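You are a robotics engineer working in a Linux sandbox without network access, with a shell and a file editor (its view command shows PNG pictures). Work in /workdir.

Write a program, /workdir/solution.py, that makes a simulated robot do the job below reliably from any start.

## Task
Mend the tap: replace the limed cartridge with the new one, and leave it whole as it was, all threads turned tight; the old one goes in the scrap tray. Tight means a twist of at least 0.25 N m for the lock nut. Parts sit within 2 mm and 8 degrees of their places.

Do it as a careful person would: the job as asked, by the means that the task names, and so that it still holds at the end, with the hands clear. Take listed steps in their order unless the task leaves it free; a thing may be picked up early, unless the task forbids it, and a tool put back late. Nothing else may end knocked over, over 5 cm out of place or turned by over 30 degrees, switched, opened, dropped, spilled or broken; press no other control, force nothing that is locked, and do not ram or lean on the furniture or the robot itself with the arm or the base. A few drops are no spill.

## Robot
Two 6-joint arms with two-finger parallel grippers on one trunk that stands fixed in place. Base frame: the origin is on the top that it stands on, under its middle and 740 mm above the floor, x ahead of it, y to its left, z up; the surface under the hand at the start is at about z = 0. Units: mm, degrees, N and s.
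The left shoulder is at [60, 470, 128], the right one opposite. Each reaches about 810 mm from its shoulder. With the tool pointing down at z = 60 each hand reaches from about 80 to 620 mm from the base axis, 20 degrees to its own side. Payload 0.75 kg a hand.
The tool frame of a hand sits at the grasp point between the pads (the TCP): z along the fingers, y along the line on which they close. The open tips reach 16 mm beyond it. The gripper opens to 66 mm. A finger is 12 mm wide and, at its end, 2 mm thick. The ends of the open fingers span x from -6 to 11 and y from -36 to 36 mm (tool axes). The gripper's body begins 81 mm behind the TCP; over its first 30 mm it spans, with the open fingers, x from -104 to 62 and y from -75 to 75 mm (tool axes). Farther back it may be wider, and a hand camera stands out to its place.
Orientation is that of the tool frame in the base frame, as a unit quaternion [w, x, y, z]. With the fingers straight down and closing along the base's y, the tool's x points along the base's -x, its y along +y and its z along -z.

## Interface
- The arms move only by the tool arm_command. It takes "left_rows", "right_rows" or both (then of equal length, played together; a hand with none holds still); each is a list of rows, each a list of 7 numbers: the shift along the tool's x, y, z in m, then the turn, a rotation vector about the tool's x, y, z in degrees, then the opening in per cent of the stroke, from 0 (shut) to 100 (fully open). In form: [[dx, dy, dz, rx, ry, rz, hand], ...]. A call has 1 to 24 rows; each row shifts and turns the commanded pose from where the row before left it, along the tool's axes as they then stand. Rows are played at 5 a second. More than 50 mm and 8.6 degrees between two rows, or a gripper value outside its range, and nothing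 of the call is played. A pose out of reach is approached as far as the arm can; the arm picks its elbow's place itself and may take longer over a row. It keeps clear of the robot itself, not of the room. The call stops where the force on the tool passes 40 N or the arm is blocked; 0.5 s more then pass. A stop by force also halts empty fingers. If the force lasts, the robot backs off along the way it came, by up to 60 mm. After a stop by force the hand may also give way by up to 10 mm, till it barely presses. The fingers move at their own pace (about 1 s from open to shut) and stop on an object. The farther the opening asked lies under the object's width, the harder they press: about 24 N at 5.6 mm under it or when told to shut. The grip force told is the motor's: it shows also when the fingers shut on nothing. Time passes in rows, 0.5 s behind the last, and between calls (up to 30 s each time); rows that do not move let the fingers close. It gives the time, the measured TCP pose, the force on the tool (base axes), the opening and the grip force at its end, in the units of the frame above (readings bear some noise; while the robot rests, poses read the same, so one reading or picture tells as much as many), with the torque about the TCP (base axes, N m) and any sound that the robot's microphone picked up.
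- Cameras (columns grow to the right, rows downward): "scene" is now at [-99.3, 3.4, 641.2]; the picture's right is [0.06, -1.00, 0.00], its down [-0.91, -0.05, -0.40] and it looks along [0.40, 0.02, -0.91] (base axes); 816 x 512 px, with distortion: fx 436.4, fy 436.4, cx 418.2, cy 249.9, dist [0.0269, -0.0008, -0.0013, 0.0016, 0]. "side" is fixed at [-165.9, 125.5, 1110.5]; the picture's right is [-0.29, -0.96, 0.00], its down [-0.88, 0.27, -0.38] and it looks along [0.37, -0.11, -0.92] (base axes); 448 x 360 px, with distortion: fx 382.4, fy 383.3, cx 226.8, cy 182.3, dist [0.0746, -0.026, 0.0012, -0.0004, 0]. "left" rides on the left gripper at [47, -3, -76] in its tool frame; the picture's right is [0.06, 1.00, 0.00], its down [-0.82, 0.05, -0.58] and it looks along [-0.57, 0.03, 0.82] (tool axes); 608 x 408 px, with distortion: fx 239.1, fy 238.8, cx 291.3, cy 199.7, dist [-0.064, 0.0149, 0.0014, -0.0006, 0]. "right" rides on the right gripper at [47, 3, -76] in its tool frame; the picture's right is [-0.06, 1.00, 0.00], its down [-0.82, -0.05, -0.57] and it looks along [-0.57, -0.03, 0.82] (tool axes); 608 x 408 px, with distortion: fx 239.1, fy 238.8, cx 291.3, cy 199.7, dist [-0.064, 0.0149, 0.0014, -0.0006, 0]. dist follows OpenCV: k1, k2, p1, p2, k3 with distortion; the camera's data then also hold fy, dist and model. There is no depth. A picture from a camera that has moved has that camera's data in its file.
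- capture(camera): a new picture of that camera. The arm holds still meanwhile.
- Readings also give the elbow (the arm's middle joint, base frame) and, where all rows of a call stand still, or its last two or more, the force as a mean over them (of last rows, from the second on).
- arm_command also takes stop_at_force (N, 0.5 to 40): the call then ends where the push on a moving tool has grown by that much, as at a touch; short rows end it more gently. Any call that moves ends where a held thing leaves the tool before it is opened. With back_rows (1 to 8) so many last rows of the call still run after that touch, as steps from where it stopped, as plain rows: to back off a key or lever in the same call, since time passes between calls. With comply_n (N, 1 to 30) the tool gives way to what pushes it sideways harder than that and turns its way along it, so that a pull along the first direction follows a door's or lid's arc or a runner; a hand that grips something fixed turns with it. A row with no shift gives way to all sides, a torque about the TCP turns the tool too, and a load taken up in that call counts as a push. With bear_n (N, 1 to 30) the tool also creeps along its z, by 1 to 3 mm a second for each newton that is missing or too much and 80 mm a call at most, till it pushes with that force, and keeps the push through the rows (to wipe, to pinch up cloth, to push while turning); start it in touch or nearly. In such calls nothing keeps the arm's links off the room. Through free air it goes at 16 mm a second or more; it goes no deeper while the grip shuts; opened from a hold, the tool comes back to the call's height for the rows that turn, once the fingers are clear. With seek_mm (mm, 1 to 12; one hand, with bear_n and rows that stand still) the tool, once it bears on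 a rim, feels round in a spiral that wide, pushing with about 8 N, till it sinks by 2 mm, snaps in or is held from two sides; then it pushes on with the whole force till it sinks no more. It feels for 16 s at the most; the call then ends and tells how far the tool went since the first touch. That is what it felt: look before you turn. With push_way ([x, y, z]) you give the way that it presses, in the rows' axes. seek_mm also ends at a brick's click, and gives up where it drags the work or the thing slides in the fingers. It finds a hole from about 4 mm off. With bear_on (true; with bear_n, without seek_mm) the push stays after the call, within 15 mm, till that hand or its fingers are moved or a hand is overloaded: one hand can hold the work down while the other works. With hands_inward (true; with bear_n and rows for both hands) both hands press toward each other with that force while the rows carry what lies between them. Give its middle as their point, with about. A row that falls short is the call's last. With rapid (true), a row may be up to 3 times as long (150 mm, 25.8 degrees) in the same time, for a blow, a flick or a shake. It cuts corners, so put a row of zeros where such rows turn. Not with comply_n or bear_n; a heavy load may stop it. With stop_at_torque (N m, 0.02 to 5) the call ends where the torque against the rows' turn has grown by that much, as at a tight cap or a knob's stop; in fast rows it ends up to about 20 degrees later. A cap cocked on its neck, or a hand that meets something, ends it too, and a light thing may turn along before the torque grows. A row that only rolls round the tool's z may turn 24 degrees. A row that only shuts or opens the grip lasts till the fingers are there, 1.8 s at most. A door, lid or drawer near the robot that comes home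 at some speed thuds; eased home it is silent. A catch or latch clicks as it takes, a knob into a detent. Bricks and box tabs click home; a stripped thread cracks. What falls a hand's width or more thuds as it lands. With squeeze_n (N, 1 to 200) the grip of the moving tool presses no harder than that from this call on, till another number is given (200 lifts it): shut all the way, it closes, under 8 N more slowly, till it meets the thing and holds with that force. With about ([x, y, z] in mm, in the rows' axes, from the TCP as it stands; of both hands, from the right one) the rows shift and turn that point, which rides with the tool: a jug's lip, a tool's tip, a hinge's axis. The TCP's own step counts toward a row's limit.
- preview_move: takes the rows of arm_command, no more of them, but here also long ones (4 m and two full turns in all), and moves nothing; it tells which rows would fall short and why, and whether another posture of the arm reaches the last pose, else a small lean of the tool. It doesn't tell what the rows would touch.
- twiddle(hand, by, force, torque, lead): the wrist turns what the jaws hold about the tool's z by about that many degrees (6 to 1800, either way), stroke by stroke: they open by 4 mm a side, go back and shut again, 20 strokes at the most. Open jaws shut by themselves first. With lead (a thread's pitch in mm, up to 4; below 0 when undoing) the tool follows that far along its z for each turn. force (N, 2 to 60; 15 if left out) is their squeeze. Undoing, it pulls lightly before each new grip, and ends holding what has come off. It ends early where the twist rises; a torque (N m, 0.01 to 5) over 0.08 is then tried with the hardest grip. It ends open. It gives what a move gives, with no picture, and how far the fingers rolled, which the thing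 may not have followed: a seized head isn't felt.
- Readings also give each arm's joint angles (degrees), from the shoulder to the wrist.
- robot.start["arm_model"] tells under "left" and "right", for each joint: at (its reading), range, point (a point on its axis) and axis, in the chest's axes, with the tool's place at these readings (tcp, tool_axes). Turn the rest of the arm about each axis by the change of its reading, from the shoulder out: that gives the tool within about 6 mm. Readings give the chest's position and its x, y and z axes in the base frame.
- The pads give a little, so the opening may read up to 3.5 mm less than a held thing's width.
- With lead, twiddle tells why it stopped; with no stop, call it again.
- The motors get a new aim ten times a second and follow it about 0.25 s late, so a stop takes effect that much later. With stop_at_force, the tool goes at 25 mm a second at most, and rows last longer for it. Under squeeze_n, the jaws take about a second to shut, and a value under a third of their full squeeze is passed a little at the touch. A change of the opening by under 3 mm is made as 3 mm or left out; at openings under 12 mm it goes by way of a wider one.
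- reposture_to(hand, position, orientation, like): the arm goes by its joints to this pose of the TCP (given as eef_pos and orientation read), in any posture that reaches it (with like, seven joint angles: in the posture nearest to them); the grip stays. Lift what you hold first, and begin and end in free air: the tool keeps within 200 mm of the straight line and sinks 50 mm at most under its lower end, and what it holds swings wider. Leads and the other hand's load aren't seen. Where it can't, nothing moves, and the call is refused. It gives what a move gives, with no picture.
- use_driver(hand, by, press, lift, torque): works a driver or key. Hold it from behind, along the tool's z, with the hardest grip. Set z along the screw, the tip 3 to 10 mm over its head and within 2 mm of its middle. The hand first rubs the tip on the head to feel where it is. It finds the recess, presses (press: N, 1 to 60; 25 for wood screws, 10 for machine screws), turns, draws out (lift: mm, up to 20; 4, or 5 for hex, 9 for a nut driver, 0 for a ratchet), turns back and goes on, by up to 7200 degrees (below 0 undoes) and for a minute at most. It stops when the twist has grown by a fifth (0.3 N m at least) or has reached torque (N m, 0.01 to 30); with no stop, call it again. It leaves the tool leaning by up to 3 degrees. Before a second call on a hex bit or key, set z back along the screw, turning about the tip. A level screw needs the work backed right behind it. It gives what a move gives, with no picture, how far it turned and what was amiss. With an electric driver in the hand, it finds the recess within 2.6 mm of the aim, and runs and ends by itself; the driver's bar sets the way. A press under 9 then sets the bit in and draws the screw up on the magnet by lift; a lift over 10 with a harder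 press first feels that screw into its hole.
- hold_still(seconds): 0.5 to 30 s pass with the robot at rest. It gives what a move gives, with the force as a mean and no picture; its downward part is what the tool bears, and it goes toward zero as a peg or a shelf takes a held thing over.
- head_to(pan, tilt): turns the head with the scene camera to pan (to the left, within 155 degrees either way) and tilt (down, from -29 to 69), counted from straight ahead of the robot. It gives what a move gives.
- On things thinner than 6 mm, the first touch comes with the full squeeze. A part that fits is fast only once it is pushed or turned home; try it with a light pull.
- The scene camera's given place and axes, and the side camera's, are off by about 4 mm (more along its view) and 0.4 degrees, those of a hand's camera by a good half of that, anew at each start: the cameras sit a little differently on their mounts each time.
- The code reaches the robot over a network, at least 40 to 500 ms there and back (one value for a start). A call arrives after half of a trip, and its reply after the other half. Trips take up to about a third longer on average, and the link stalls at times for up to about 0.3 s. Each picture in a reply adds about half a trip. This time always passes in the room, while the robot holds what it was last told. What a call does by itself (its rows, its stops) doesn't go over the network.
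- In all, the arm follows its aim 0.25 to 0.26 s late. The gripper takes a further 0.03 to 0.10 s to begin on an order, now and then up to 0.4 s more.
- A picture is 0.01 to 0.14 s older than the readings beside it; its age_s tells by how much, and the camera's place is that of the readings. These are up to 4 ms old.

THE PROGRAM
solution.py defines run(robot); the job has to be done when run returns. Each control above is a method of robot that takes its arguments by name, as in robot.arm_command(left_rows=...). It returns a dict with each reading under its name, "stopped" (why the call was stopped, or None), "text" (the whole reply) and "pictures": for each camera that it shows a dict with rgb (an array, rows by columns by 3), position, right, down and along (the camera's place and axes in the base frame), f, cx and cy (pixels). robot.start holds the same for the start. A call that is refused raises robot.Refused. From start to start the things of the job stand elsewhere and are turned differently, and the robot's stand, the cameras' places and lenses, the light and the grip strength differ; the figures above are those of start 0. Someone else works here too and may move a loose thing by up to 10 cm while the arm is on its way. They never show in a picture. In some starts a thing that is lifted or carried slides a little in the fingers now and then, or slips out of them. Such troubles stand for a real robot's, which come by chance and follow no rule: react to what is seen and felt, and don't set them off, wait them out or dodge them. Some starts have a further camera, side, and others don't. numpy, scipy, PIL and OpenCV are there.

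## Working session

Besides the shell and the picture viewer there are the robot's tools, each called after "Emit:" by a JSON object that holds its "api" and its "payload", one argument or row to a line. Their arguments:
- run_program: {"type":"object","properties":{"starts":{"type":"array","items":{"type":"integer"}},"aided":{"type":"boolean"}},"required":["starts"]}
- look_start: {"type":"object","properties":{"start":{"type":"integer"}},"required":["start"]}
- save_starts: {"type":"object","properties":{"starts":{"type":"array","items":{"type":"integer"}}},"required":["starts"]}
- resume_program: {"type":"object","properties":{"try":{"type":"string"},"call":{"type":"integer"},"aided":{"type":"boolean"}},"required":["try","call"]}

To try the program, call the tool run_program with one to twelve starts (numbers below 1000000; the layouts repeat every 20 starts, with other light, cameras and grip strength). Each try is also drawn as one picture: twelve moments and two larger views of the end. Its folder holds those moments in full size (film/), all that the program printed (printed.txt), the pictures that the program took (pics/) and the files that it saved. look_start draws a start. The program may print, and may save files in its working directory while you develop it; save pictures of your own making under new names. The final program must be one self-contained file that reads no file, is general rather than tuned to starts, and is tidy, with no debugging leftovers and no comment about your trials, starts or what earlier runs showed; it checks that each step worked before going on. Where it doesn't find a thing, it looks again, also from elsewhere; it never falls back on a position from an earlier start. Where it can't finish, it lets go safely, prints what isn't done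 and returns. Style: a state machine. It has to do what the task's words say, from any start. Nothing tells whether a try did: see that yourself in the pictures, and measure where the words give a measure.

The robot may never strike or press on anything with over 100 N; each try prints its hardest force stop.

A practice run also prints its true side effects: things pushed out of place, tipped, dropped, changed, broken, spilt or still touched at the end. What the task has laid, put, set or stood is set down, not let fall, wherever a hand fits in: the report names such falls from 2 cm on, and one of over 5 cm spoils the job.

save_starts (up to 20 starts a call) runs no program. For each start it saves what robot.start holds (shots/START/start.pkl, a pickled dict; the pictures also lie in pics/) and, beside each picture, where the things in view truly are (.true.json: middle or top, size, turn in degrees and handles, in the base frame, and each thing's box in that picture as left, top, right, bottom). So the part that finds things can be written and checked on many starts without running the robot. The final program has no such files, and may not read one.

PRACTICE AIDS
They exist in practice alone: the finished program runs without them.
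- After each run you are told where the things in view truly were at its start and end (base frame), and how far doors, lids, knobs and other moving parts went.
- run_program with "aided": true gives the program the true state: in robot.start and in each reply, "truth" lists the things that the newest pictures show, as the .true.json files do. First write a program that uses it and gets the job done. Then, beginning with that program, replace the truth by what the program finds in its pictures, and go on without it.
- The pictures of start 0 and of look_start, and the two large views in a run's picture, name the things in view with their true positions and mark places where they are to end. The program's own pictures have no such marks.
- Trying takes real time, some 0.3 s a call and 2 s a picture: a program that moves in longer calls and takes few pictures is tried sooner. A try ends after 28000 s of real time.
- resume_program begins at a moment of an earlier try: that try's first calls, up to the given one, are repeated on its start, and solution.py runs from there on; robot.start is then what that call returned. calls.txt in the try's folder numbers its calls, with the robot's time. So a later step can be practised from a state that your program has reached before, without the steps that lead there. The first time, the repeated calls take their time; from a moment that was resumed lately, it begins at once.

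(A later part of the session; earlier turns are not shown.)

```bash
cd /workdir && ls -la && cat src/a_geom.py src/b_view.py
```

```text
total 103960
drwxr-xr-x  9 agent agent     4096 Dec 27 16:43 .
drwxr-xr-x 22 root  root      4096 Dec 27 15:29 ..
drwxr-xr-x  2 agent agent     4096 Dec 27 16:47 __pycache__
-rw-r--r--  1 agent agent     2745 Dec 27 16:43 cams.pkl
-rw-r--r--  1 agent agent     6037 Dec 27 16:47 dev.py
-rw-r--r--  1 agent agent     2246 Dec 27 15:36 lib0.py
-rw-r--r--  1 agent agent 61087590 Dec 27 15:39 meas.pkl
-rw-r--r--  1 agent agent 45258968 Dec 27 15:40 meas2.pkl
-rw-r--r--  1 agent agent     1051 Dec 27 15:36 mont.py
drwxr-xr-x  2 agent agent     4096 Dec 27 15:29 pics
-rw-r--r--  1 agent agent      619 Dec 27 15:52 plot.py
drwxr-xr-x 24 agent agent     4096 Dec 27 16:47 runs
drwxr-xr-x 22 agent agent     4096 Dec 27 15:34 shots
-rw-r--r--  1 agent agent     1398 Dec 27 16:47 solution.py
drwxr-xr-x  2 agent agent     4096 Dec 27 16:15 src
drwxr-xr-x  3 agent agent     4096 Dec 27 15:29 start0
-rw-r--r--  1 agent agent      223 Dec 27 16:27 t1.py
-rw-r--r--  1 agent agent     1718 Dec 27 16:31 t2.py
-rw-r--r--  1 agent agent     2343 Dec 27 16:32 t3.py
-rw-r--r--  1 agent agent     1227 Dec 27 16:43 t4.py
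-rw-r--r--  1 agent agent      959 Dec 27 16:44 t5.py
-rw-r--r--  1 agent agent      777 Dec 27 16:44 t6.py
-rw-r--r--  1 agent agent     2946 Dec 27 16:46 t7.py
-rw-r--r--  1 agent agent      996 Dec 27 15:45 t8.py
-rw-r--r--  1 agent agent      394 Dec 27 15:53 t9.py
drwxr-xr-x  2 agent agent     4096 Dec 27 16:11 v
-rw-r--r--  1 agent agent     3814 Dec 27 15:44 vis.py
import math

import cv2
import numpy as np
from scipy.ndimage import gaussian_filter1d, map_coordinates
from scipy.optimize import least_squares
from scipy.spatial.transform import Rotation

# ---------------------------------------------------------------- geometry (mm, degrees)

UP = np.array([0.0, 0.0, 1.0])
inv = np.linalg.inv
norm = np.linalg.norm


def rot(vector):
    """Rotation matrix of a rotation vector."""
    return cv2.Rodrigues(np.radians(np.asarray(vector, float)))[0]


def rotvec(matrix):
    return Rotation.from_matrix(matrix).as_rotvec(degrees=True)


def frame(position=(0, 0, 0), axes=None):
    pose = np.eye(4)
    pose[:3, 3] = position
    if axes is not None:
        pose[:3, :3] = axes
    return pose


def nudge(six):
    """The pose of a shift and a rotation vector."""
    return frame(six[:3], rot(six[3:6]))


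def apply(pose, points):
    return np.asarray(points, float) @ pose[:3, :3].T + pose[:3, 3]


def squared_up(matrix):
    u, _, v = np.linalg.svd(matrix)
    return u @ v


def wrap(angle):
    return (angle + 180.0) % 360.0 - 180.0


def heading(vector):
    return math.degrees(math.atan2(vector[1], vector[0]))


def unit(angle):
    return np.array([math.cos(math.radians(angle)), math.sin(math.radians(angle)), 0.0])


def pointing_down(position, yaw, lean=0.0):
    """Tool pose with the fingers down; at yaw 0 the hand camera is on the robot's side."""
    return frame(position, rot([0, 0, yaw]) @ np.diag([-1.0, 1.0, -1.0]) @ rot([0, lean, 0]))


def yaw_of(pose):
    return wrap(heading(pose[:3, 1]) - 90.0)


def shifted(pose, by):
    return frame(by) @ pose


def at_height(pose, z):
    return shifted(pose, [0, 0, z - pose[2, 3]])


def circle(radius, z, count=48):
    angle = np.linspace(0, 2 * np.pi, count, endpoint=False)
    return np.c_[radius * np.cos(angle), radius * np.sin(angle), np.full(count, float(z))]


class Kinematics:
    """The six joints of one arm, from the robot's arm model."""

    def __init__(self, model, chest):
        self.used = [i for i, axis in enumerate(model["axis"]) if any(axis)]
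        self.at = np.array(model["at"])[self.used]
        self.limits = np.array(model["range"])[self.used]
        self.points = np.array(model["point"])[self.used] + chest
        axes = np.array(model["axis"])[self.used]
        self.axes = axes / norm(axes, axis=1)[:, None]
        self.tool = frame(np.array(model["tcp"]) + chest, squared_up(np.array(model["tool_axes"]).T))
        self.shoulder = self.points[1]
        self.stretch = norm(self.points[2] - self.shoulder) + norm(self.points[4] - self.points[2])
        self.hand_length = norm(self.tool[:3, 3] - self.points[4])

    def chain(self, q):
        """The tool's pose, and each joint's place and axis."""
        pose, points, axes = np.eye(4), [], []
        for point, axis, angle in zip(self.points, self.axes, q - self.at):
            points.append(apply(pose, point))
            axes.append(pose[:3, :3] @ axis)
            turn = rot(axis * angle)
            pose = pose @ frame(point - turn @ point, turn)
        return pose @ self.tool, np.array(points), np.array(axes)

    def pose(self, q):
        return self.chain(q)[0]

    def linear(self, q, goal):
        """The Jacobian at q and what is left to the goal."""
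        pose, points, axes = self.chain(q)
        jacobian = np.vstack([np.radians(np.cross(axes, pose[:3, 3] - points)).T, axes.T])
        return jacobian, np.r_[goal[:3, 3] - pose[:3, 3], rotvec(goal[:3, :3] @ pose[:3, :3].T)]

    def solve(self, goal, q):
        """Joint angles near q that reach the goal, or None."""
        for _ in range(40):
            jacobian, left = self.linear(q, goal)
            if norm(left) < 0.005:
                inside = np.all(q > self.limits[:, 0] + 1) and np.all(q < self.limits[:, 1] - 1)
                return q if inside else None
            step = np.linalg.solve(jacobian.T @ jacobian + 1e-4 * np.eye(6), jacobian.T @ left)
            q = q + step * min(1.0, 20.0 / np.abs(step).max())
        return None


# ---------------------------------------------------------------- pictures


class View:
    """A picture with its lens and the camera's pose."""

    def __init__(self, picture, pose=None):
        self.lens = np.array([[picture["f"], 0, picture["cx"]],
                              [0, picture.get("fy", picture["f"]), picture["cy"]], [0, 0, 1.0]])
        self.dist = np.asarray(picture.get("dist", np.zeros(5)), float)
        told = squared_up(np.c_[picture["right"], picture["down"], picture["along"]])
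        self.pose = frame(picture["position"], told) if pose is None else pose
        rgb = np.asarray(picture["rgb"], np.float32)
        self.height, self.width = rgb.shape[:2]
        self.rgb = rgb / self._cast(rgb)
        self.red, self.green, self.blue = (np.ascontiguousarray(self.rgb[..., i]) for i in range(3))
        self.grey = self.rgb.mean(2)
        self.blueness = (self.blue - self.red) / (self.blue + self.red + 20)
        self._slopes = {}

    @staticmethod
    def _cast(rgb):
        """The colour of the grey table, scaled to a mean of one."""
        pixels = rgb[::4, ::4].reshape(-1, 3)
        level = pixels.mean(1, keepdims=True)
        tints = (pixels / (level + 1))[(level[:, 0] > 45) & (level[:, 0] < 235)]
        cast = np.ones(3, np.float32)
        for width in (0.3, 0.15, 0.08):
            near = tints[np.abs(tints - cast).max(1) < width]
            if len(near) > 200:
                cast = np.median(near, 0)
        return cast / cast.mean()

    def slopes(self, sigma):
        """The colours' gradients along columns and rows, on a scale where shadows weigh like light."""
        if sigma not in self._slopes:
            soft = blurred(np.sqrt(self.rgb + 4), sigma)
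            self._slopes[sigma] = cv2.Sobel(soft, -1, 1, 0, scale=1 / 8), cv2.Sobel(soft, -1, 0, 1, scale=1 / 8)
        return self._slopes[sigma]

    def project(self, points, pose=None):
        pose = self.pose if pose is None else pose
        local = (np.asarray(points, float) - pose[:3, 3]) @ pose[:3, :3]
        depth = np.maximum(local[..., 2], 1.0)
        x, y = np.clip(local[..., 0] / depth, -3, 3), np.clip(local[..., 1] / depth, -3, 3)
        k1, k2, p1, p2, k3 = self.dist
        r = x * x + y * y
        scale = 1 + r * (k1 + r * (k2 + r * k3))
        u = x * scale + 2 * p1 * x * y + p2 * (r + 2 * x * x)
        v = y * scale + p1 * (r + 2 * y * y) + 2 * p2 * x * y
        return np.stack([self.lens[0, 0] * u + self.lens[0, 2], self.lens[1, 1] * v + self.lens[1, 2]], -1)

    def rays(self, pixels):
        flat = cv2.undistortPointsIter(np.asarray(pixels, float).reshape(-1, 1, 2), self.lens, self.dist,
                                       None, None, (3, 30, 1e-8))[:, 0]
        rays = np.c_[flat, np.ones(len(flat))] @ self.pose[:3, :3].T
        return rays / norm(rays, axis=1)[:, None]

    def on_level(self, pixels, z):
        """Where the pixels' rays meet the level z."""
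        rays, eye = self.rays(pixels), self.pose[:3, 3]
        return eye + rays * ((z - eye[2]) / np.minimum(rays[:, 2], -1e-3))[:, None]

    def inside(self, pixels, margin=4):
        u, v = pixels[..., 0], pixels[..., 1]
        return (u > margin) & (v > margin) & (u < self.width - 1 - margin) & (v < self.height - 1 - margin)


def sample(image, pixels):
    return map_coordinates(image, [pixels[..., 1], pixels[..., 0]], order=1, mode="nearest")


def blurred(image, sigma):
    return cv2.GaussianBlur(np.asarray(image, np.float32), (0, 0), sigma)


PLATE_HALF = (50.0, 65.0)
PLATE_TOP = 5.0


def plate_outline(eye, count=30):
    """Points on the plate's outline as seen from the eye, with outward normals (tap's frame)."""
    points, normals = [], []
    for axis, side in ((0, 1), (0, -1), (1, 1), (1, -1)):
        edge, normal = np.zeros((count, 3)), np.zeros((count, 3))
        edge[:, axis] = side * PLATE_HALF[axis]
        edge[:, 1 - axis] = np.linspace(-1, 1, count) * (PLATE_HALF[1 - axis] - 4)
        edge[:, 2] = 0.0 if side * eye[axis] > PLATE_HALF[axis] else PLATE_TOP
        normal[:, axis] = side
        points.append(edge)
        normals.append(normal)
    return np.vstack(points), np.vstack(normals)


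def plate_edges(view, camera, reach):
    """Look across the expected outline for the step from blue to table: (points, pixels, normals)."""
    points, normals = plate_outline(camera[:3, 3])
    start = view.project(points, camera)
    along = view.project(points + np.cross(normals, UP), camera) - start
    across = np.c_[along[:, 1], -along[:, 0]] / (norm(along, axis=1)[:, None] + 1e-9)
    across *= np.sign(((view.project(points + normals, camera) - start) * across).sum(1))[:, None]
    steps = np.arange(-reach - 4, reach + 4.01, 0.25)
    line = start[:, None] + steps[None, :, None] * across[:, None]
    rise = gaussian_filter1d(np.sqrt(sample(view.red, line) + 10), 3, axis=1, order=1)
    blue = gaussian_filter1d(sample(view.blueness, line), 2, axis=1)
    score = rise * (np.roll(blue, 10, 1) > 0.15) * (np.roll(blue, -10, 1) < 0.1)
    score[:, :16] = score[:, -16:] = 0
    row, k = np.arange(len(start)), score.argmax(1).clip(16, len(steps) - 17)
    before, peak, after = rise[row, k - 1], rise[row, k], rise[row, k + 1]
    offset = steps[k] + 0.25 * (before - after) / (2 * (before - 2 * peak + after) - 1e-9)
    pixels = start + offset[:, None] * across
    good = (score[row, k] > 0.04) & (peak >= before) & (peak >= after) & view.inside(pixels)
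    return points[good], pixels[good], across[good]


def edge_errors(view, camera, edges):
    points, pixels, across = edges
    return ((view.project(points, camera) - pixels) * across).sum(1)


def track_plate(view, camera, search):
    """The plate's edges, found within `search` pixels of where the camera (tap's frame) expects them."""
    points, normals = plate_outline(camera[:3, 3])
    blue = blurred(view.blueness > 0.15, 1.5)
    inner, outer = view.project(points - 4 * normals, camera), view.project(points + 4 * normals, camera)
    span = np.arange(-search, search + 1, 2.0)
    shifts = np.stack(np.meshgrid(span, span), -1).reshape(-1, 1, 2)
    best = shifts[(sample(blue, inner + shifts) - sample(blue, outer + shifts)).sum(1).argmax(), 0]
    centre = view.project([0.0, 0.0, 0.0], camera)
    seen = View.on_level(_Placed(view, camera), centre + best, 0.0)[0]
    camera = shifted(camera, -seen)
    change = np.zeros(6)
    for reach in (8, 4, 2):
        edges = plate_edges(view, nudge(change) @ camera, reach)
        if len(edges[0]) < 15:
            return None
        change = least_squares(lambda x: np.r_[edge_errors(view, nudge(x) @ camera, edges), x[:3] / 10, x[3:] / 3],
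                               change, loss="cauchy", f_scale=0.5).x
    camera = nudge(change) @ camera
    good = np.abs(edge_errors(view, camera, edges)) < 0.8
    return (tuple(part[good] for part in edges), camera) if good.sum() >= 25 else None


def _Placed(view, camera):
    import copy
    v = copy.copy(view); v.pose = camera
    return v
```

```bash
cd /workdir && cat src/c_hand.py src/d_parts.py
```

```text
# ---------------------------------------------------------------- one arm

STROKE = 66.0
FRICTION_PLAY = np.array([0.32, 0.50, 0.40, 0.06, 0.06, 0.28])   # command lead that a joint needs to move
JOINT_GIVE = np.array([0.72, 0.72, 0.72, 1.4, 1.4, 4.0])        # degrees for each N m
CAMERA_MOUNT = {"left": nudge([47.0, -2.7, -75.65, -28.1, -26.48, 83.59]),
                "right": nudge([47.0, 2.75, -75.1, -26.93, -28.55, 90.2])}


class Trouble(Exception):
    """A step that did not work."""


class Hand:
    """An arm that is told true poses: it makes up for joint offsets and friction."""

    def __init__(self, robot, side):
        self.robot, self.side = robot, side
        self.arm = Kinematics(robot.start["arm_model"][side], np.array(robot.start["chest position"]))
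        self.offsets = np.zeros(6)
        self.mount = CAMERA_MOUNT[side]
        self.read(robot.start)
        self.lead = np.zeros(6)
        self.opening = min(STROKE, self.width + 0.5)

    def read(self, reply):
        def value(name):
            return np.array(reply[f"{self.side}_{name}"], float)

        self.reply = reply
        w, x, y, z = value("orientation")
        told = frame(value("eef_pos"), Rotation.from_quat([x, y, z, w]).as_matrix())
        angles = value("joint angles")[self.arm.used]
        jacobian, left = self.arm.linear(angles, told)
        weight = np.array([8.0, 8, 8, 20, 20, 20])
        self.q = angles + np.linalg.lstsq(np.vstack([jacobian * weight[:, None], 25 * np.eye(6)]),
                                          np.r_[left * weight, np.zeros(6)], rcond=None)[0]
        self.force, self.moment = value("force"), value("moment")
        self.width, self.squeeze = float(value("gripper_width")), float(value("grip_force"))

    @property
    def pose(self):
        return self.arm.pose(self.q + self.offsets)

    @property
    def position(self):
        return self.pose[:3, 3]

    def felt_lead(self):
        """How far each joint's command lies ahead of the joint, from the motors' torque."""
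        _, points, axes = self.arm.chain(self.q)
        torque = (axes * (np.cross((points[4] - points) / 1000, self.force) + self.moment)).sum(1)
        return -JOINT_GIVE * torque

    def look(self):
        view = View(self.robot.capture(camera=self.side)["pictures"][self.side], self.pose @ self.mount)
        view.q = self.q
        return view

    def joints_for(self, goal):
        """Joint readings for a true pose, with the wrist's roll in its range; None if out of reach."""
        q = self.q + self.offsets
        swing = wrap(heading(goal[:3, 3] - self.arm.shoulder) - heading(self.position - self.arm.shoulder))
        turn = wrap(yaw_of(goal) - yaw_of(self.pose))
        q[0] += swing * np.sign(self.arm.axes[0, 2])
        q[5] = wrap(q[5] + (turn - swing) * np.sign(self.arm.axes[5, 2]))
        q = self.arm.solve(goal, q)
        return None if q is None or q[2] < 14 else q - self.offsets

    def path(self, goals, step):
        """Joint readings along straight lines through the goals."""
        q, pose, path = self.q, self.pose, []
        for goal in goals:
            end = self.joints_for(goal)
            if end is None:
                raise Trouble("a place is out of reach")
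            shift = goal[:3, 3] - pose[:3, 3]
            count = max(1, math.ceil(norm(shift) / step), math.ceil(np.abs(end - q).max() / 6.0))
            for i in range(1, count + 1):
                between = q + (end - q) * i / count
                axes = self.arm.pose(between + self.offsets)[:3, :3]
                straight = self.arm.solve(frame(pose[:3, 3] + shift * i / count, axes), between + self.offsets)
                path.append(between if straight is None else straight - self.offsets)
            q, pose = end, goal
        return path

    def commands(self, path, share=1.0):
        """The path with each joint's command led by its friction, in the way that it moves."""
        lead, mark, commands = self.lead.copy(), self.q.copy(), []
        for q in path:
            moves = np.abs(q - mark) > 0.04
            lead[moves] = (np.sign(q - mark) * FRICTION_PLAY * share)[moves]
            mark[moves] = q[moves]
            commands.append(q + lead)
        return commands

    def play(self, commands, rest=0, **options):
        """Play joint commands as rows. Returns why it stopped, if it did."""
        aim, rows, reached = self.q + self.lead, [], []
        for command in commands:
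            parts = 1
            while True:
                poses = [self.arm.pose(aim + (command - aim) * i / parts) for i in range(parts + 1)]
                steps = [inv(a) @ b for a, b in zip(poses, poses[1:])]
                if all(norm(s[:3, 3]) < 49 and norm(rotvec(s[:3, :3])) < 8.5 for s in steps):
                    break
                parts += 1
            for i, s in enumerate(steps):
                rows.append([*(s[:3, 3] / 1000), *rotvec(s[:3, :3])])
                reached.append(aim + (command - aim) * (i + 1) / parts)
            aim = command
        rows += [[0.0] * 6] * rest
        reached += [aim] * rest
        for first in range(0, len(rows), 24):
            stopped = self.send(rows[first:first + 24], **options)
            if stopped:
                return stopped
            if not options.keys() & {"bear_n", "comply_n"}:
                self.lead = reached[first:first + 24][-1] - self.q
        return None

    def send(self, rows, **options):
        rows = [[*map(float, row), float(100 * self.opening / STROKE)] for row in rows]
        self.read(self.robot.arm_command(**{f"{self.side}_rows": rows}, **options))
        self.lead = self.felt_lead()
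        short = [name for name in self.reply if "out of reach" in name]
        return self.reply["stopped"] or (short[0] if short else None)

    def glide(self, *goals, step=30.0, rest=0, **options):
        """Go through the goals in free air."""
        self.lead = np.clip(self.lead, -FRICTION_PLAY, FRICTION_PLAY)
        stopped = self.play(self.commands(self.path(goals, step)), rest, **options)
        self.lead = np.clip(self.lead, -FRICTION_PLAY, FRICTION_PLAY)
        return stopped

    def miss(self, goal):
        """What is left to the goal: across, in height, and in degrees."""
        _, left = self.arm.linear(self.q + self.offsets, goal)
        return norm(left[:2]), abs(left[2]), norm(left[3:])

    def settle(self, goal, across=0.5, height=1.5, degrees=0.5, tries=6):
        """Creep to the goal in small corrections."""
        for _ in range(tries):
            if np.all(np.array(self.miss(goal)) < (across, height, degrees)):
                return True
            self.glide(goal, rest=1)
        return bool(np.all(np.array(self.miss(goal)) < (across, height, degrees)))

    def grip(self, opening, squeeze=200, rest=2):
        self.opening = opening
        lead, q = self.lead + 0, self.q
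        self.send([[0.0] * 6] * rest, squeeze_n=squeeze)
        self.lead = lead + q - self.q


# ---------------------------------------------------------------- finding things


def flat_grid(centre, half, pitch):
    """Points of a level square round the centre; x goes with the columns and y with the rows."""
    span = np.arange(-half, half + pitch / 2, pitch)
    x, y = np.meshgrid(span, span)
    return np.stack([x, y, 0 * x], -1) + centre


def find_dots(view, camera, centre, apart, radius, reach):
    """The pixels of a red and a blue dot on a level face near the centre; None if they are not there."""
    pitch = 0.25
    grid = flat_grid(centre, reach + apart / 2 + 2 * radius, pitch)
    pixels = view.project(grid, camera)
    red, green, blue = (sample(part, pixels) + 4 for part in (view.red, view.green, view.blue))
    total = red + green + blue
    tints = [(red - np.maximum(green, blue)) / total, (blue - np.maximum(red, green)) / total]
    spots = []
    for tint in tints:
        tint = np.maximum(tint, 0) * view.inside(pixels, 1)
        size = radius / pitch
        blob = blurred(tint, 0.5 * size) - blurred(tint, 1.3 * size)
        rows, columns = np.nonzero((blob == cv2.dilate(blob, np.ones((9, 9)))) & (blob > 0.03))
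        spots.append([(blob[r, c], r, c) for r, c in zip(rows, columns)])
    pairs = [(min(a[0], b[0]) + 0.2 * (a[0] + b[0]), a, b) for a in spots[0] for b in spots[1]
             if abs(math.dist(a[1:], b[1:]) * pitch / apart - 1) < 0.2]
    if not pairs:
        return None
    found = []
    for tint, (_, r, c) in zip(tints, max(pairs)[1:]):
        middle = grid[r, c]
        for _ in range(3):
            near = norm(grid - middle, axis=2) < 1.35 * radius
            top = np.percentile(tint[near], 85)
            weight = np.clip(tint - 0.35 * top, 0, 0.3 * top) * near
            middle = (grid * weight[..., None]).sum((0, 1)) / (weight.sum() + 1e-9)
        found.append(view.project(middle, camera))
    return np.array(found)


def outline(shape, eye, count=60):
    """Points on the outline of a turned part (its frame), their tangents, and which of them the eye sees.

    A shape is the profile of its outer wall and the circles of its bore from the top down, as (radius, height).
    """
    wall, bore = shape
    radial = circle(1.0, 0.0, count)
    r, z = np.array(wall, float).T
    k = ((r - (radial @ eye)[:, None]) / (eye[2] - z)).argmax(1)
    points, seen = [radial * r[k, None] + UP * z[k, None]], [np.ones(count, bool)]
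    for i, (radius, height) in enumerate(bore):
        points.append(circle(radius, height, count))
        seen.append(np.ones(count, bool))
        for opening, level in bore[:i]:
            passing = points[-1] + (eye - points[-1]) * (level - height) / (eye[2] - height)
            seen[-1] &= norm(passing[:, :2], axis=1) < opening - 0.5
    return np.vstack(points), np.tile(np.cross(radial, UP), (len(points), 1)), np.concatenate(seen)


def across_outline(view, camera, points, tangents):
    """The pixels of outline points and the directions across the outline."""
    pixels = view.project(points, camera)
    along = view.project(points + tangents, camera) - pixels
    return pixels, np.stack([along[..., 1], -along[..., 0]], -1) / (norm(along, axis=-1)[..., None] + 1e-9)


def contrast(view, pixels, across, sigma):
    """How sharply the colour changes across the outline at these pixels."""
    du, dv = view.slopes(sigma)
    flat = pixels.reshape(-1, pixels.shape[-2], 2).astype(np.float32)
    du, dv = (cv2.remap(part, flat, None, cv2.INTER_LINEAR).reshape(*pixels.shape[:-1], 3) for part in (du, dv))
    return norm(du * across[..., :1] + dv * across[..., 1:], axis=-1) * view.inside(pixels, 2)


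def fit_outline(view, camera, shape, pose, leeway, shown=None):
    """Draw a part's pose to its edges in the picture; leeway is how far each of its six values may be off.

    Returns the pose and the share of the outline that lies on edges.
    """
    change = np.zeros(6)
    for reach in (4.0, 2.5, 1.5):
        local = inv(pose @ nudge(change)) @ camera
        points, tangents, seen = outline(shape, local[:3, 3])
        start, across = across_outline(view, local, points, tangents)
        steps = np.arange(-reach - 0.25, reach + 0.3, 0.25)
        sharp = contrast(view, start[:, None] + steps[None, :, None] * across[:, None], across[:, None], 0.8)
        sharp = gaussian_filter1d(sharp, 1.5, axis=1)
        peaks = (sharp[:, 1:-1] > sharp[:, :-2]) & (sharp[:, 1:-1] >= sharp[:, 2:]) & (sharp[:, 1:-1] > 0.12)
        k = (peaks * np.sqrt(sharp[:, 1:-1]) * (1.5 - (steps[1:-1] / reach) ** 2)).argmax(1) + 1
        if shown is not None:
            seen &= shown(apply(pose @ nudge(change), points))
        good = peaks.any(1) & seen
        weight = np.minimum(1.0, sharp[np.arange(len(k)), k] / 0.8)[:, None]
        edges = points[good], (start + steps[k, None] * across)[good], (across * weight)[good]
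        change = least_squares(
            lambda x: np.r_[edge_errors(view, inv(pose @ nudge(x)) @ camera, edges), 0.5 * x / leeway],
            change, loss="cauchy", f_scale=0.5).x
    pose = pose @ nudge(change)
    fit_outline.edges = edges; fit_outline.good = good
    return pose, np.sum(np.abs(edge_errors(view, inv(pose) @ camera, edges)) < 0.7) / max(1, seen.sum())
```

```bash
cd /workdir && cat dev.py; echo -------; cat solution.py; echo ------; cat mont.py; cat t2.py
```

```text
"""development helpers: logging, checkpoints"""
import os,pickle,glob,numpy as np
for f in sorted(glob.glob('/workdir/src/*.py')): exec(compile(open(f).read(),f,'exec'))
np.set_printoptions(suppress=True,linewidth=220,precision=2)
_out=None
def log(*a):
    global _out
    if _out is None: _out=open('out.txt','w')
    print(*a,file=_out,flush=True)
class Spy:
    def __init__(s,r,n=0): s.r=r; s.n=n; s.start=r.start; s.Refused=r.Refused; s.views=[]; s.truth={}
    def __getattr__(s,k):
        f=getattr(s.r,k)
        def g(**a):
            s.n+=1; r=f(**a)
            for t in r.get('truth') or []: s.truth[t['name']]=t
            return r
        return g
USUAL=('stopped','text','time','truth','pictures','chest position','chest axes','head pan, tilt','arm_model')
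def show(h,tag='',org=(0,0,0)):
    T=h.pose; ex={k:v for k,v in h.reply.items() if k not in USUAL and not k.startswith(('left_','right_')) and 'joints allow' not in k}
    log(f"[{h.robot.n}] {tag} p={(T[:3,3]-org).round(1)} tilt={np.degrees(T[:2,2]).round(1)} yaw={yaw_of(T):.1f} F={h.force.round(0)} Mz={h.moment[2]} w={h.width} g={h.squeeze}",h.reply['stopped'] or '',ex or '')
def snap(h,tag):
    r=h.robot.capture(camera=h.side); pic=r['pictures'][h.side]
    v=View(pic,h.pose@h.mount); v.q=h.q
    pickle.dump(dict(pic=pic,pose=v.pose,tool=h.pose,q=h.q,width=h.width,truth=r.get('truth')),open(f'snap_{tag}.pkl','wb')); cv2.imwrite(f'snap_{tag}.png',pic['rgb'][:,:,::-1])
    return v
def save(name,spy,**st):
    hs=[v for v in st.values() if isinstance(v,Hand)]
    for h in hs: h.robot=None
    pickle.dump((spy.n,st),open(f'ck_{name}.pkl','wb')); log('CHECKPOINT',name,'call',spy.n)
    for h in hs: h.robot=spy
def load(path,robot):
    n,st=pickle.load(open(path,'rb')); spy=Spy(robot,n)
    for v in st.values():
        if isinstance(v,Hand): v.robot=spy
    return spy,st
def calibrate(h,obs,tap):
    base=CAMERA_MOUNT[h.side]
    def f(x):
        Ti=inv(frame([x[12],x[13],0],rot([0,0,x[14]])))
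        return np.concatenate([edge_errors(v,Ti@h.arm.pose(v.q+x[:6])@base@nudge(x[6:12]),e) for v,e in obs]+[x[:6]/2,x[6:9]/2,x[9:12]/.25,(x[12:14]-tap[:2,3])/4,[x[14]/1]])
    s=least_squares(f,np.r_[h.offsets,np.zeros(6),tap[:2,3],0],loss='soft_l1',f_scale=.3); x=s.x
    h.offsets=x[:6]; h.mount=base@nudge(x[6:12]); log('calib',x,np.median(abs(s.fun)))
    return frame([x[12],x[13],0],rot([0,0,x[14]]))
def survey(h,tap):
    obs=[]
    for yaw,z,back,lean in ((0,200,0,0),(-45,185,50,-15),(-90,185,0,0),(-135,185,50,-15),(-180,185,0,0),(-180,215,-20,5)):
        G=pointing_down(tap[:3,3]+[0,0,z]-back*unit(yaw),yaw,lean)
        if h.joints_for(G) is None: log('skip',yaw); continue
        h.glide(G,rest=2); v=snap(h,f'cal{len(obs)}'); r=track_plate(v,inv(tap)@v.pose,30)
        log(yaw,h.miss(G),r and len(r[0][0]))
        if r: obs.append((v,r[0]))
    return calibrate(h,obs,tap)
def check(h,tap,tag):
    v=snap(h,tag); C=inv(tap)@v.pose; r=track_plate(v,C,10)
    if r is None: log('   no plate'); return
    e=r[0]; s=least_squares(lambda x:edge_errors(v,nudge([x[0],x[1],x[2],0,0,x[3]])@C,e),np.zeros(4),loss='soft_l1',f_scale=.3)
    log('   plate says hand is off by',s.x,len(e[0]),np.median(abs(s.fun)).round(2))
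def goto(h,G,o,tag,n=2,step=30):
    h.glide(G,step=step,rest=1); s=[np.round(h.miss(G),1)]
    for i in range(n):
        m=h.miss(G)
        if m[0]<.5 and m[1]<1.5 and m[2]<.6: break
        h.glide(G,rest=1); s.append(np.round(h.miss(G),1))
    show(h,tag+' '+' '.join(str(x) for x in s),o)
def truth(h,*names):
    for n,t in h.robot.truth.items():
        if any(k in n for k in names): log('      ',t)
def roll(h,by,step=8,**k):
    # by: clockwise from above positive (about tool z)
    n=int(np.ceil(abs(by)/step)); rows=[[0,0,0,0,0,by/n]]*n
    for i in range(0,n,24):
        s=h.send(rows[i:i+24],**k)
        if s: return s
def dots(h,guess,tag,reach=8,apart=16):
    v=snap(h,tag); p=find_dots(v,v.pose,np.array(guess,float),apart,2.2,reach)
    z=guess[2]
    for _ in range(3):
        w=v.on_level(p,z); eye=v.pose[2,3]; z=eye-(eye-z)*apart/norm(w[0]-w[1])
    w=v.on_level(p,z); t=apply(inv(h.pose),w)
    log('   dots',w.mean(0),heading(w[0]-w[1]),'tool',t.mean(0),heading(t[0]-t[1]))
    return w.mean(0),heading(w[0]-w[1])
def tpos(h,name): return np.array(h.robot.truth[name]['centre'],float)
DOWN=np.diag([1.,-1,-1])
RING=[(1,[(17.5,0),(17.5,8.6)]),(-1,[(12.5,0),(12.5,8.6)])]
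NUT=[(1,[(23.6,30)]),(-1,[(12.4,30)])]
def search(v,C,shape,T,rx,ry,rz,sig=1.2,st=.7,tilts=(0,)):
    best=None
    for t in tilts:
        T1=T@frame([0,0,5])@nudge([0,0,0,0,t,0])@frame([0,0,-5])
        loc=inv(T1)@C; pts,tg,sn=outline(shape,loc[:3,3]); pts=pts[sn]; tg=tg[sn]
        g=np.stack(np.meshgrid(*[np.arange(-r,r+.01,st) for r in (rx,ry,rz)]),-1).reshape(-1,1,3)
        px,ac=across_outline(v,loc,pts+g,tg); c=contrast(v,px,ac,sig); s=(c/(c+.4)).mean(1)
        if best is None or s.max()>best[1]: best=T1@frame(g[s.argmax(),0]),s.max()
    return best
def inhand(h,shape,T,tag,tilts=(0,),tp=3):
    v=snap(h,tag); C=h.mount
    T,s=search(v,C,shape,T,3.5,1.4,3.5,tilts=tilts); T,sh=fit_outline(v,C,shape,T,np.array([3,3,3,.5,tp,.1]))
    log('   inhand',T[:3,3],np.degrees(T[:2,2]),round(s,2),round(sh,2)); return T
def move(h,G,step=30,K=.6,rest=0,**k):
    q0=h.q.copy(); path=h.path([G],step); h.lead=np.clip(h.lead,-FRICTION_PLAY,FRICTION_PLAY)
    lead,mark,cs=h.lead.copy(),h.q.copy(),[]; s=np.zeros(6)
    for q in path:
        mv=np.abs(q-mark)>.04; s[mv]=np.sign(q-mark)[mv]; lead[mv]=(s*FRICTION_PLAY)[mv]; mark[mv]=q[mv]; cs.append(q+lead)
    st=h.play(cs,rest,**k); l1=h.lead.copy()
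    if not st:
        moved=(s!=0)&((h.q-q0)*s>0.03)
        h.lead=np.where(moved,l1+K*(s*FRICTION_PLAY-l1),l1); h.lead=np.clip(h.lead,-FRICTION_PLAY,FRICTION_PLAY)
    return st
RING=([(17.25,0),(17.25,8.7)],[(12.6,8.7),(12.6,0)])
NUT=([(23.7,0),(23.7,29),(22.7,30)],[(12.66,30),(20.85,0)])
DOME=([(26.85,0),(26.5,28.4),(25.6,31.3),(24.8,33.8),(23.3,35.7)],[(12.9,39.2),(12.9,32.3),(24.75,0)])
-------
import sys; sys.path.insert(0,'/workdir')
from dev import *
def run(robot):
    spy,st=load('/workdir/runs/018_start12/ck_nutover.pkl',robot); h,tap=st['h'],st['tap']; o=tap[:3,3]
    P=lambda x,y,z,yaw,lean=0: tap@pointing_down([x,y,z],yaw,lean)
    ax=np.array([238.2,121.3,0])
    def lower(mid,zs,free,force=6):
        for z in zs:
            g=P(0,0,0,-180); G=shifted(g,ax+[0,0,z]-apply(g,mid))
            s=move(h,G,step=2 if z<free+10 else 5,**({'stop_at_force':force} if z<free else {})); log('  ',z,apply(h.pose,mid)-ax,h.force,'STOP' if s else '')
            if s: return True
    T=inhand(h,NUT,frame([-1,0,25],DOWN),'nh1',tp=1); mid=apply(T,[0,0,0])
    lower(mid,(125,112,107,103,99,96,93,90,87,84,81,78),110); truth(h,'nut','ring'); snap(h,'nh2'); truth(h,'nut')
    h.send([[0]*6]*3,bear_n=4); show(h,'bear',o); snap(h,'t'); truth(h,'nut')
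    h.grip(62,rest=2); snap(h,'nh3'); truth(h,'nut'); show(h,'open',o)
    save('nuton',spy,h=h,tap=tap)
    for k in range(7):
        z=h.position[2] if k else 105
        h.glide(P(0,0,z,50),rest=0); move(h,P(0,0,z,50)); show(h,'back',o); h.grip(0,rest=3); show(h,'shut',o)
        for j in range(4):
            s=h.send([[0,0,0,0,0,8]]*8,bear_n=3,stop_at_torque=.4); show(h,'  turn',o)
            if s: break
        snap(h,f'k{k}'); truth(h,'nut')
        if s: break
        h.grip(62,rest=2)
    save('nuttight',spy,h=h,tap=tap)
------
import sys,cv2,numpy as np,glob,os
# mont.py out cols scale [crop=x0,y0,x1,y1] [rot] files...
out,cols,sc=sys.argv[1],int(sys.argv[2]),float(sys.argv[3]); a=sys.argv[4:]
crop=None;rot=False;gam=1
while a and (a[0].startswith('crop=') or a[0]=='rot' or a[0].startswith('gam=')):
    if a[0]=='rot': rot=True
    elif a[0].startswith('gam='): gam=float(a[0][4:])
    else: crop=list(map(int,a[0][5:].split(',')))
    a=a[1:]
ims=[]
for f in a:
    im=cv2.imread(f)
    if crop: im=im[crop[1]:crop[3],crop[0]:crop[2]]
    if rot: im=im[::-1,::-1]
    if gam!=1: im=(255*(im/255.)**gam).astype(np.uint8)
    im=cv2.resize(im,None,fx=sc,fy=sc,interpolation=cv2.INTER_CUBIC if sc>1 else cv2.INTER_AREA)
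    cv2.putText(im,os.path.basename(f)[:-4],(3,14),0,.5,(0,255,255),1)
    ims.append(im)
h=max(i.shape[0] for i in ims);w=max(i.shape[1] for i in ims)
ims=[cv2.copyMakeBorder(i,0,h-i.shape[0],0,w-i.shape[1],0) for i in ims]
while len(ims)%cols: ims.append(ims[0]*0)
cv2.imwrite(out,np.vstack([np.hstack(ims[i:i+cols]) for i in range(0,len(ims),cols)]))
from dev import *
def V(p):
    d=pickle.load(open(p,'rb')); v=View(d['pic'],d['pose']); v.tool=d['tool']; v.q=d['q']; v.truth={t['name']:t for t in d['truth'] or []}; return v
def draw(v,sets,c,half=80,sc=5,gam=.55):
    x0,y0=int(c[0]-half),int(c[1]-half)
    im=cv2.warpAffine(v.rgb,np.array([[sc,0,-sc*x0],[0,sc,-sc*y0]],float),(2*half*sc,2*half*sc),flags=cv2.INTER_CUBIC)
    im=np.ascontiguousarray((255*(np.clip(im,0,255)/255)**gam).astype(np.uint8)[:,:,::-1])
    for i,px in enumerate(sets):
        for p in px: cv2.circle(im,tuple(np.round((p-[x0,y0])*sc).astype(int)),1,[(0,255,0),(0,0,255),(255,255,0),(255,0,255),(0,255,255)][i%5],-1)
    return im
def grid(ims,cols):
    while len(ims)%cols: ims.append(ims[0]*0)
    return np.vstack([np.hstack(ims[i:i+cols]) for i in range(0,len(ims),cols)])
if __name__=='__main__':
    ims=[]
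    for f,cs in [('007_start12/snap_a5',[(27,76),(27,102),(13,114.5),(11.5,115.5)]),('007_start12/snap_a4',[(27,76),(27,102),(13,114.5),(11.5,115.5)]),
        ('008_start12/snap_a4',[(24,78),(24,108),(13,108),(11.5,115.5)]),('008_start12/snap_a2',[(24,78),(24,108),(13,108),(11.5,115.5)]),
        ('010_start12/snap_a8',[(17.5,95),(17.5,104),(12.5,104),(11.5,115.5),(20.5,88)]),('010_start12/snap_a3',[(17.5,95),(17.5,104),(12.5,104),(11.5,115.5),(20.5,88)])]:
        v=V(f'runs/{f}.pkl'); p=find_dots(v,v.pose,np.array([238,121.5,115.5]),16,2.2,8); c=v.on_level(p,115.5).mean(0); c[2]=0
        ims.append(draw(v,[v.project(circle(r,z)+c) for r,z in cs],v.project(c+[0,0,102]),half=80,sc=4) if f[-1] in '458' and f!='007_start12/snap_a4' else draw(v,[v.project(circle(r,z)+c) for r,z in cs],v.project(c+[0,0,102]),half=40,sc=8))
    cv2.imwrite('v/m.png',grid(ims,3))
```

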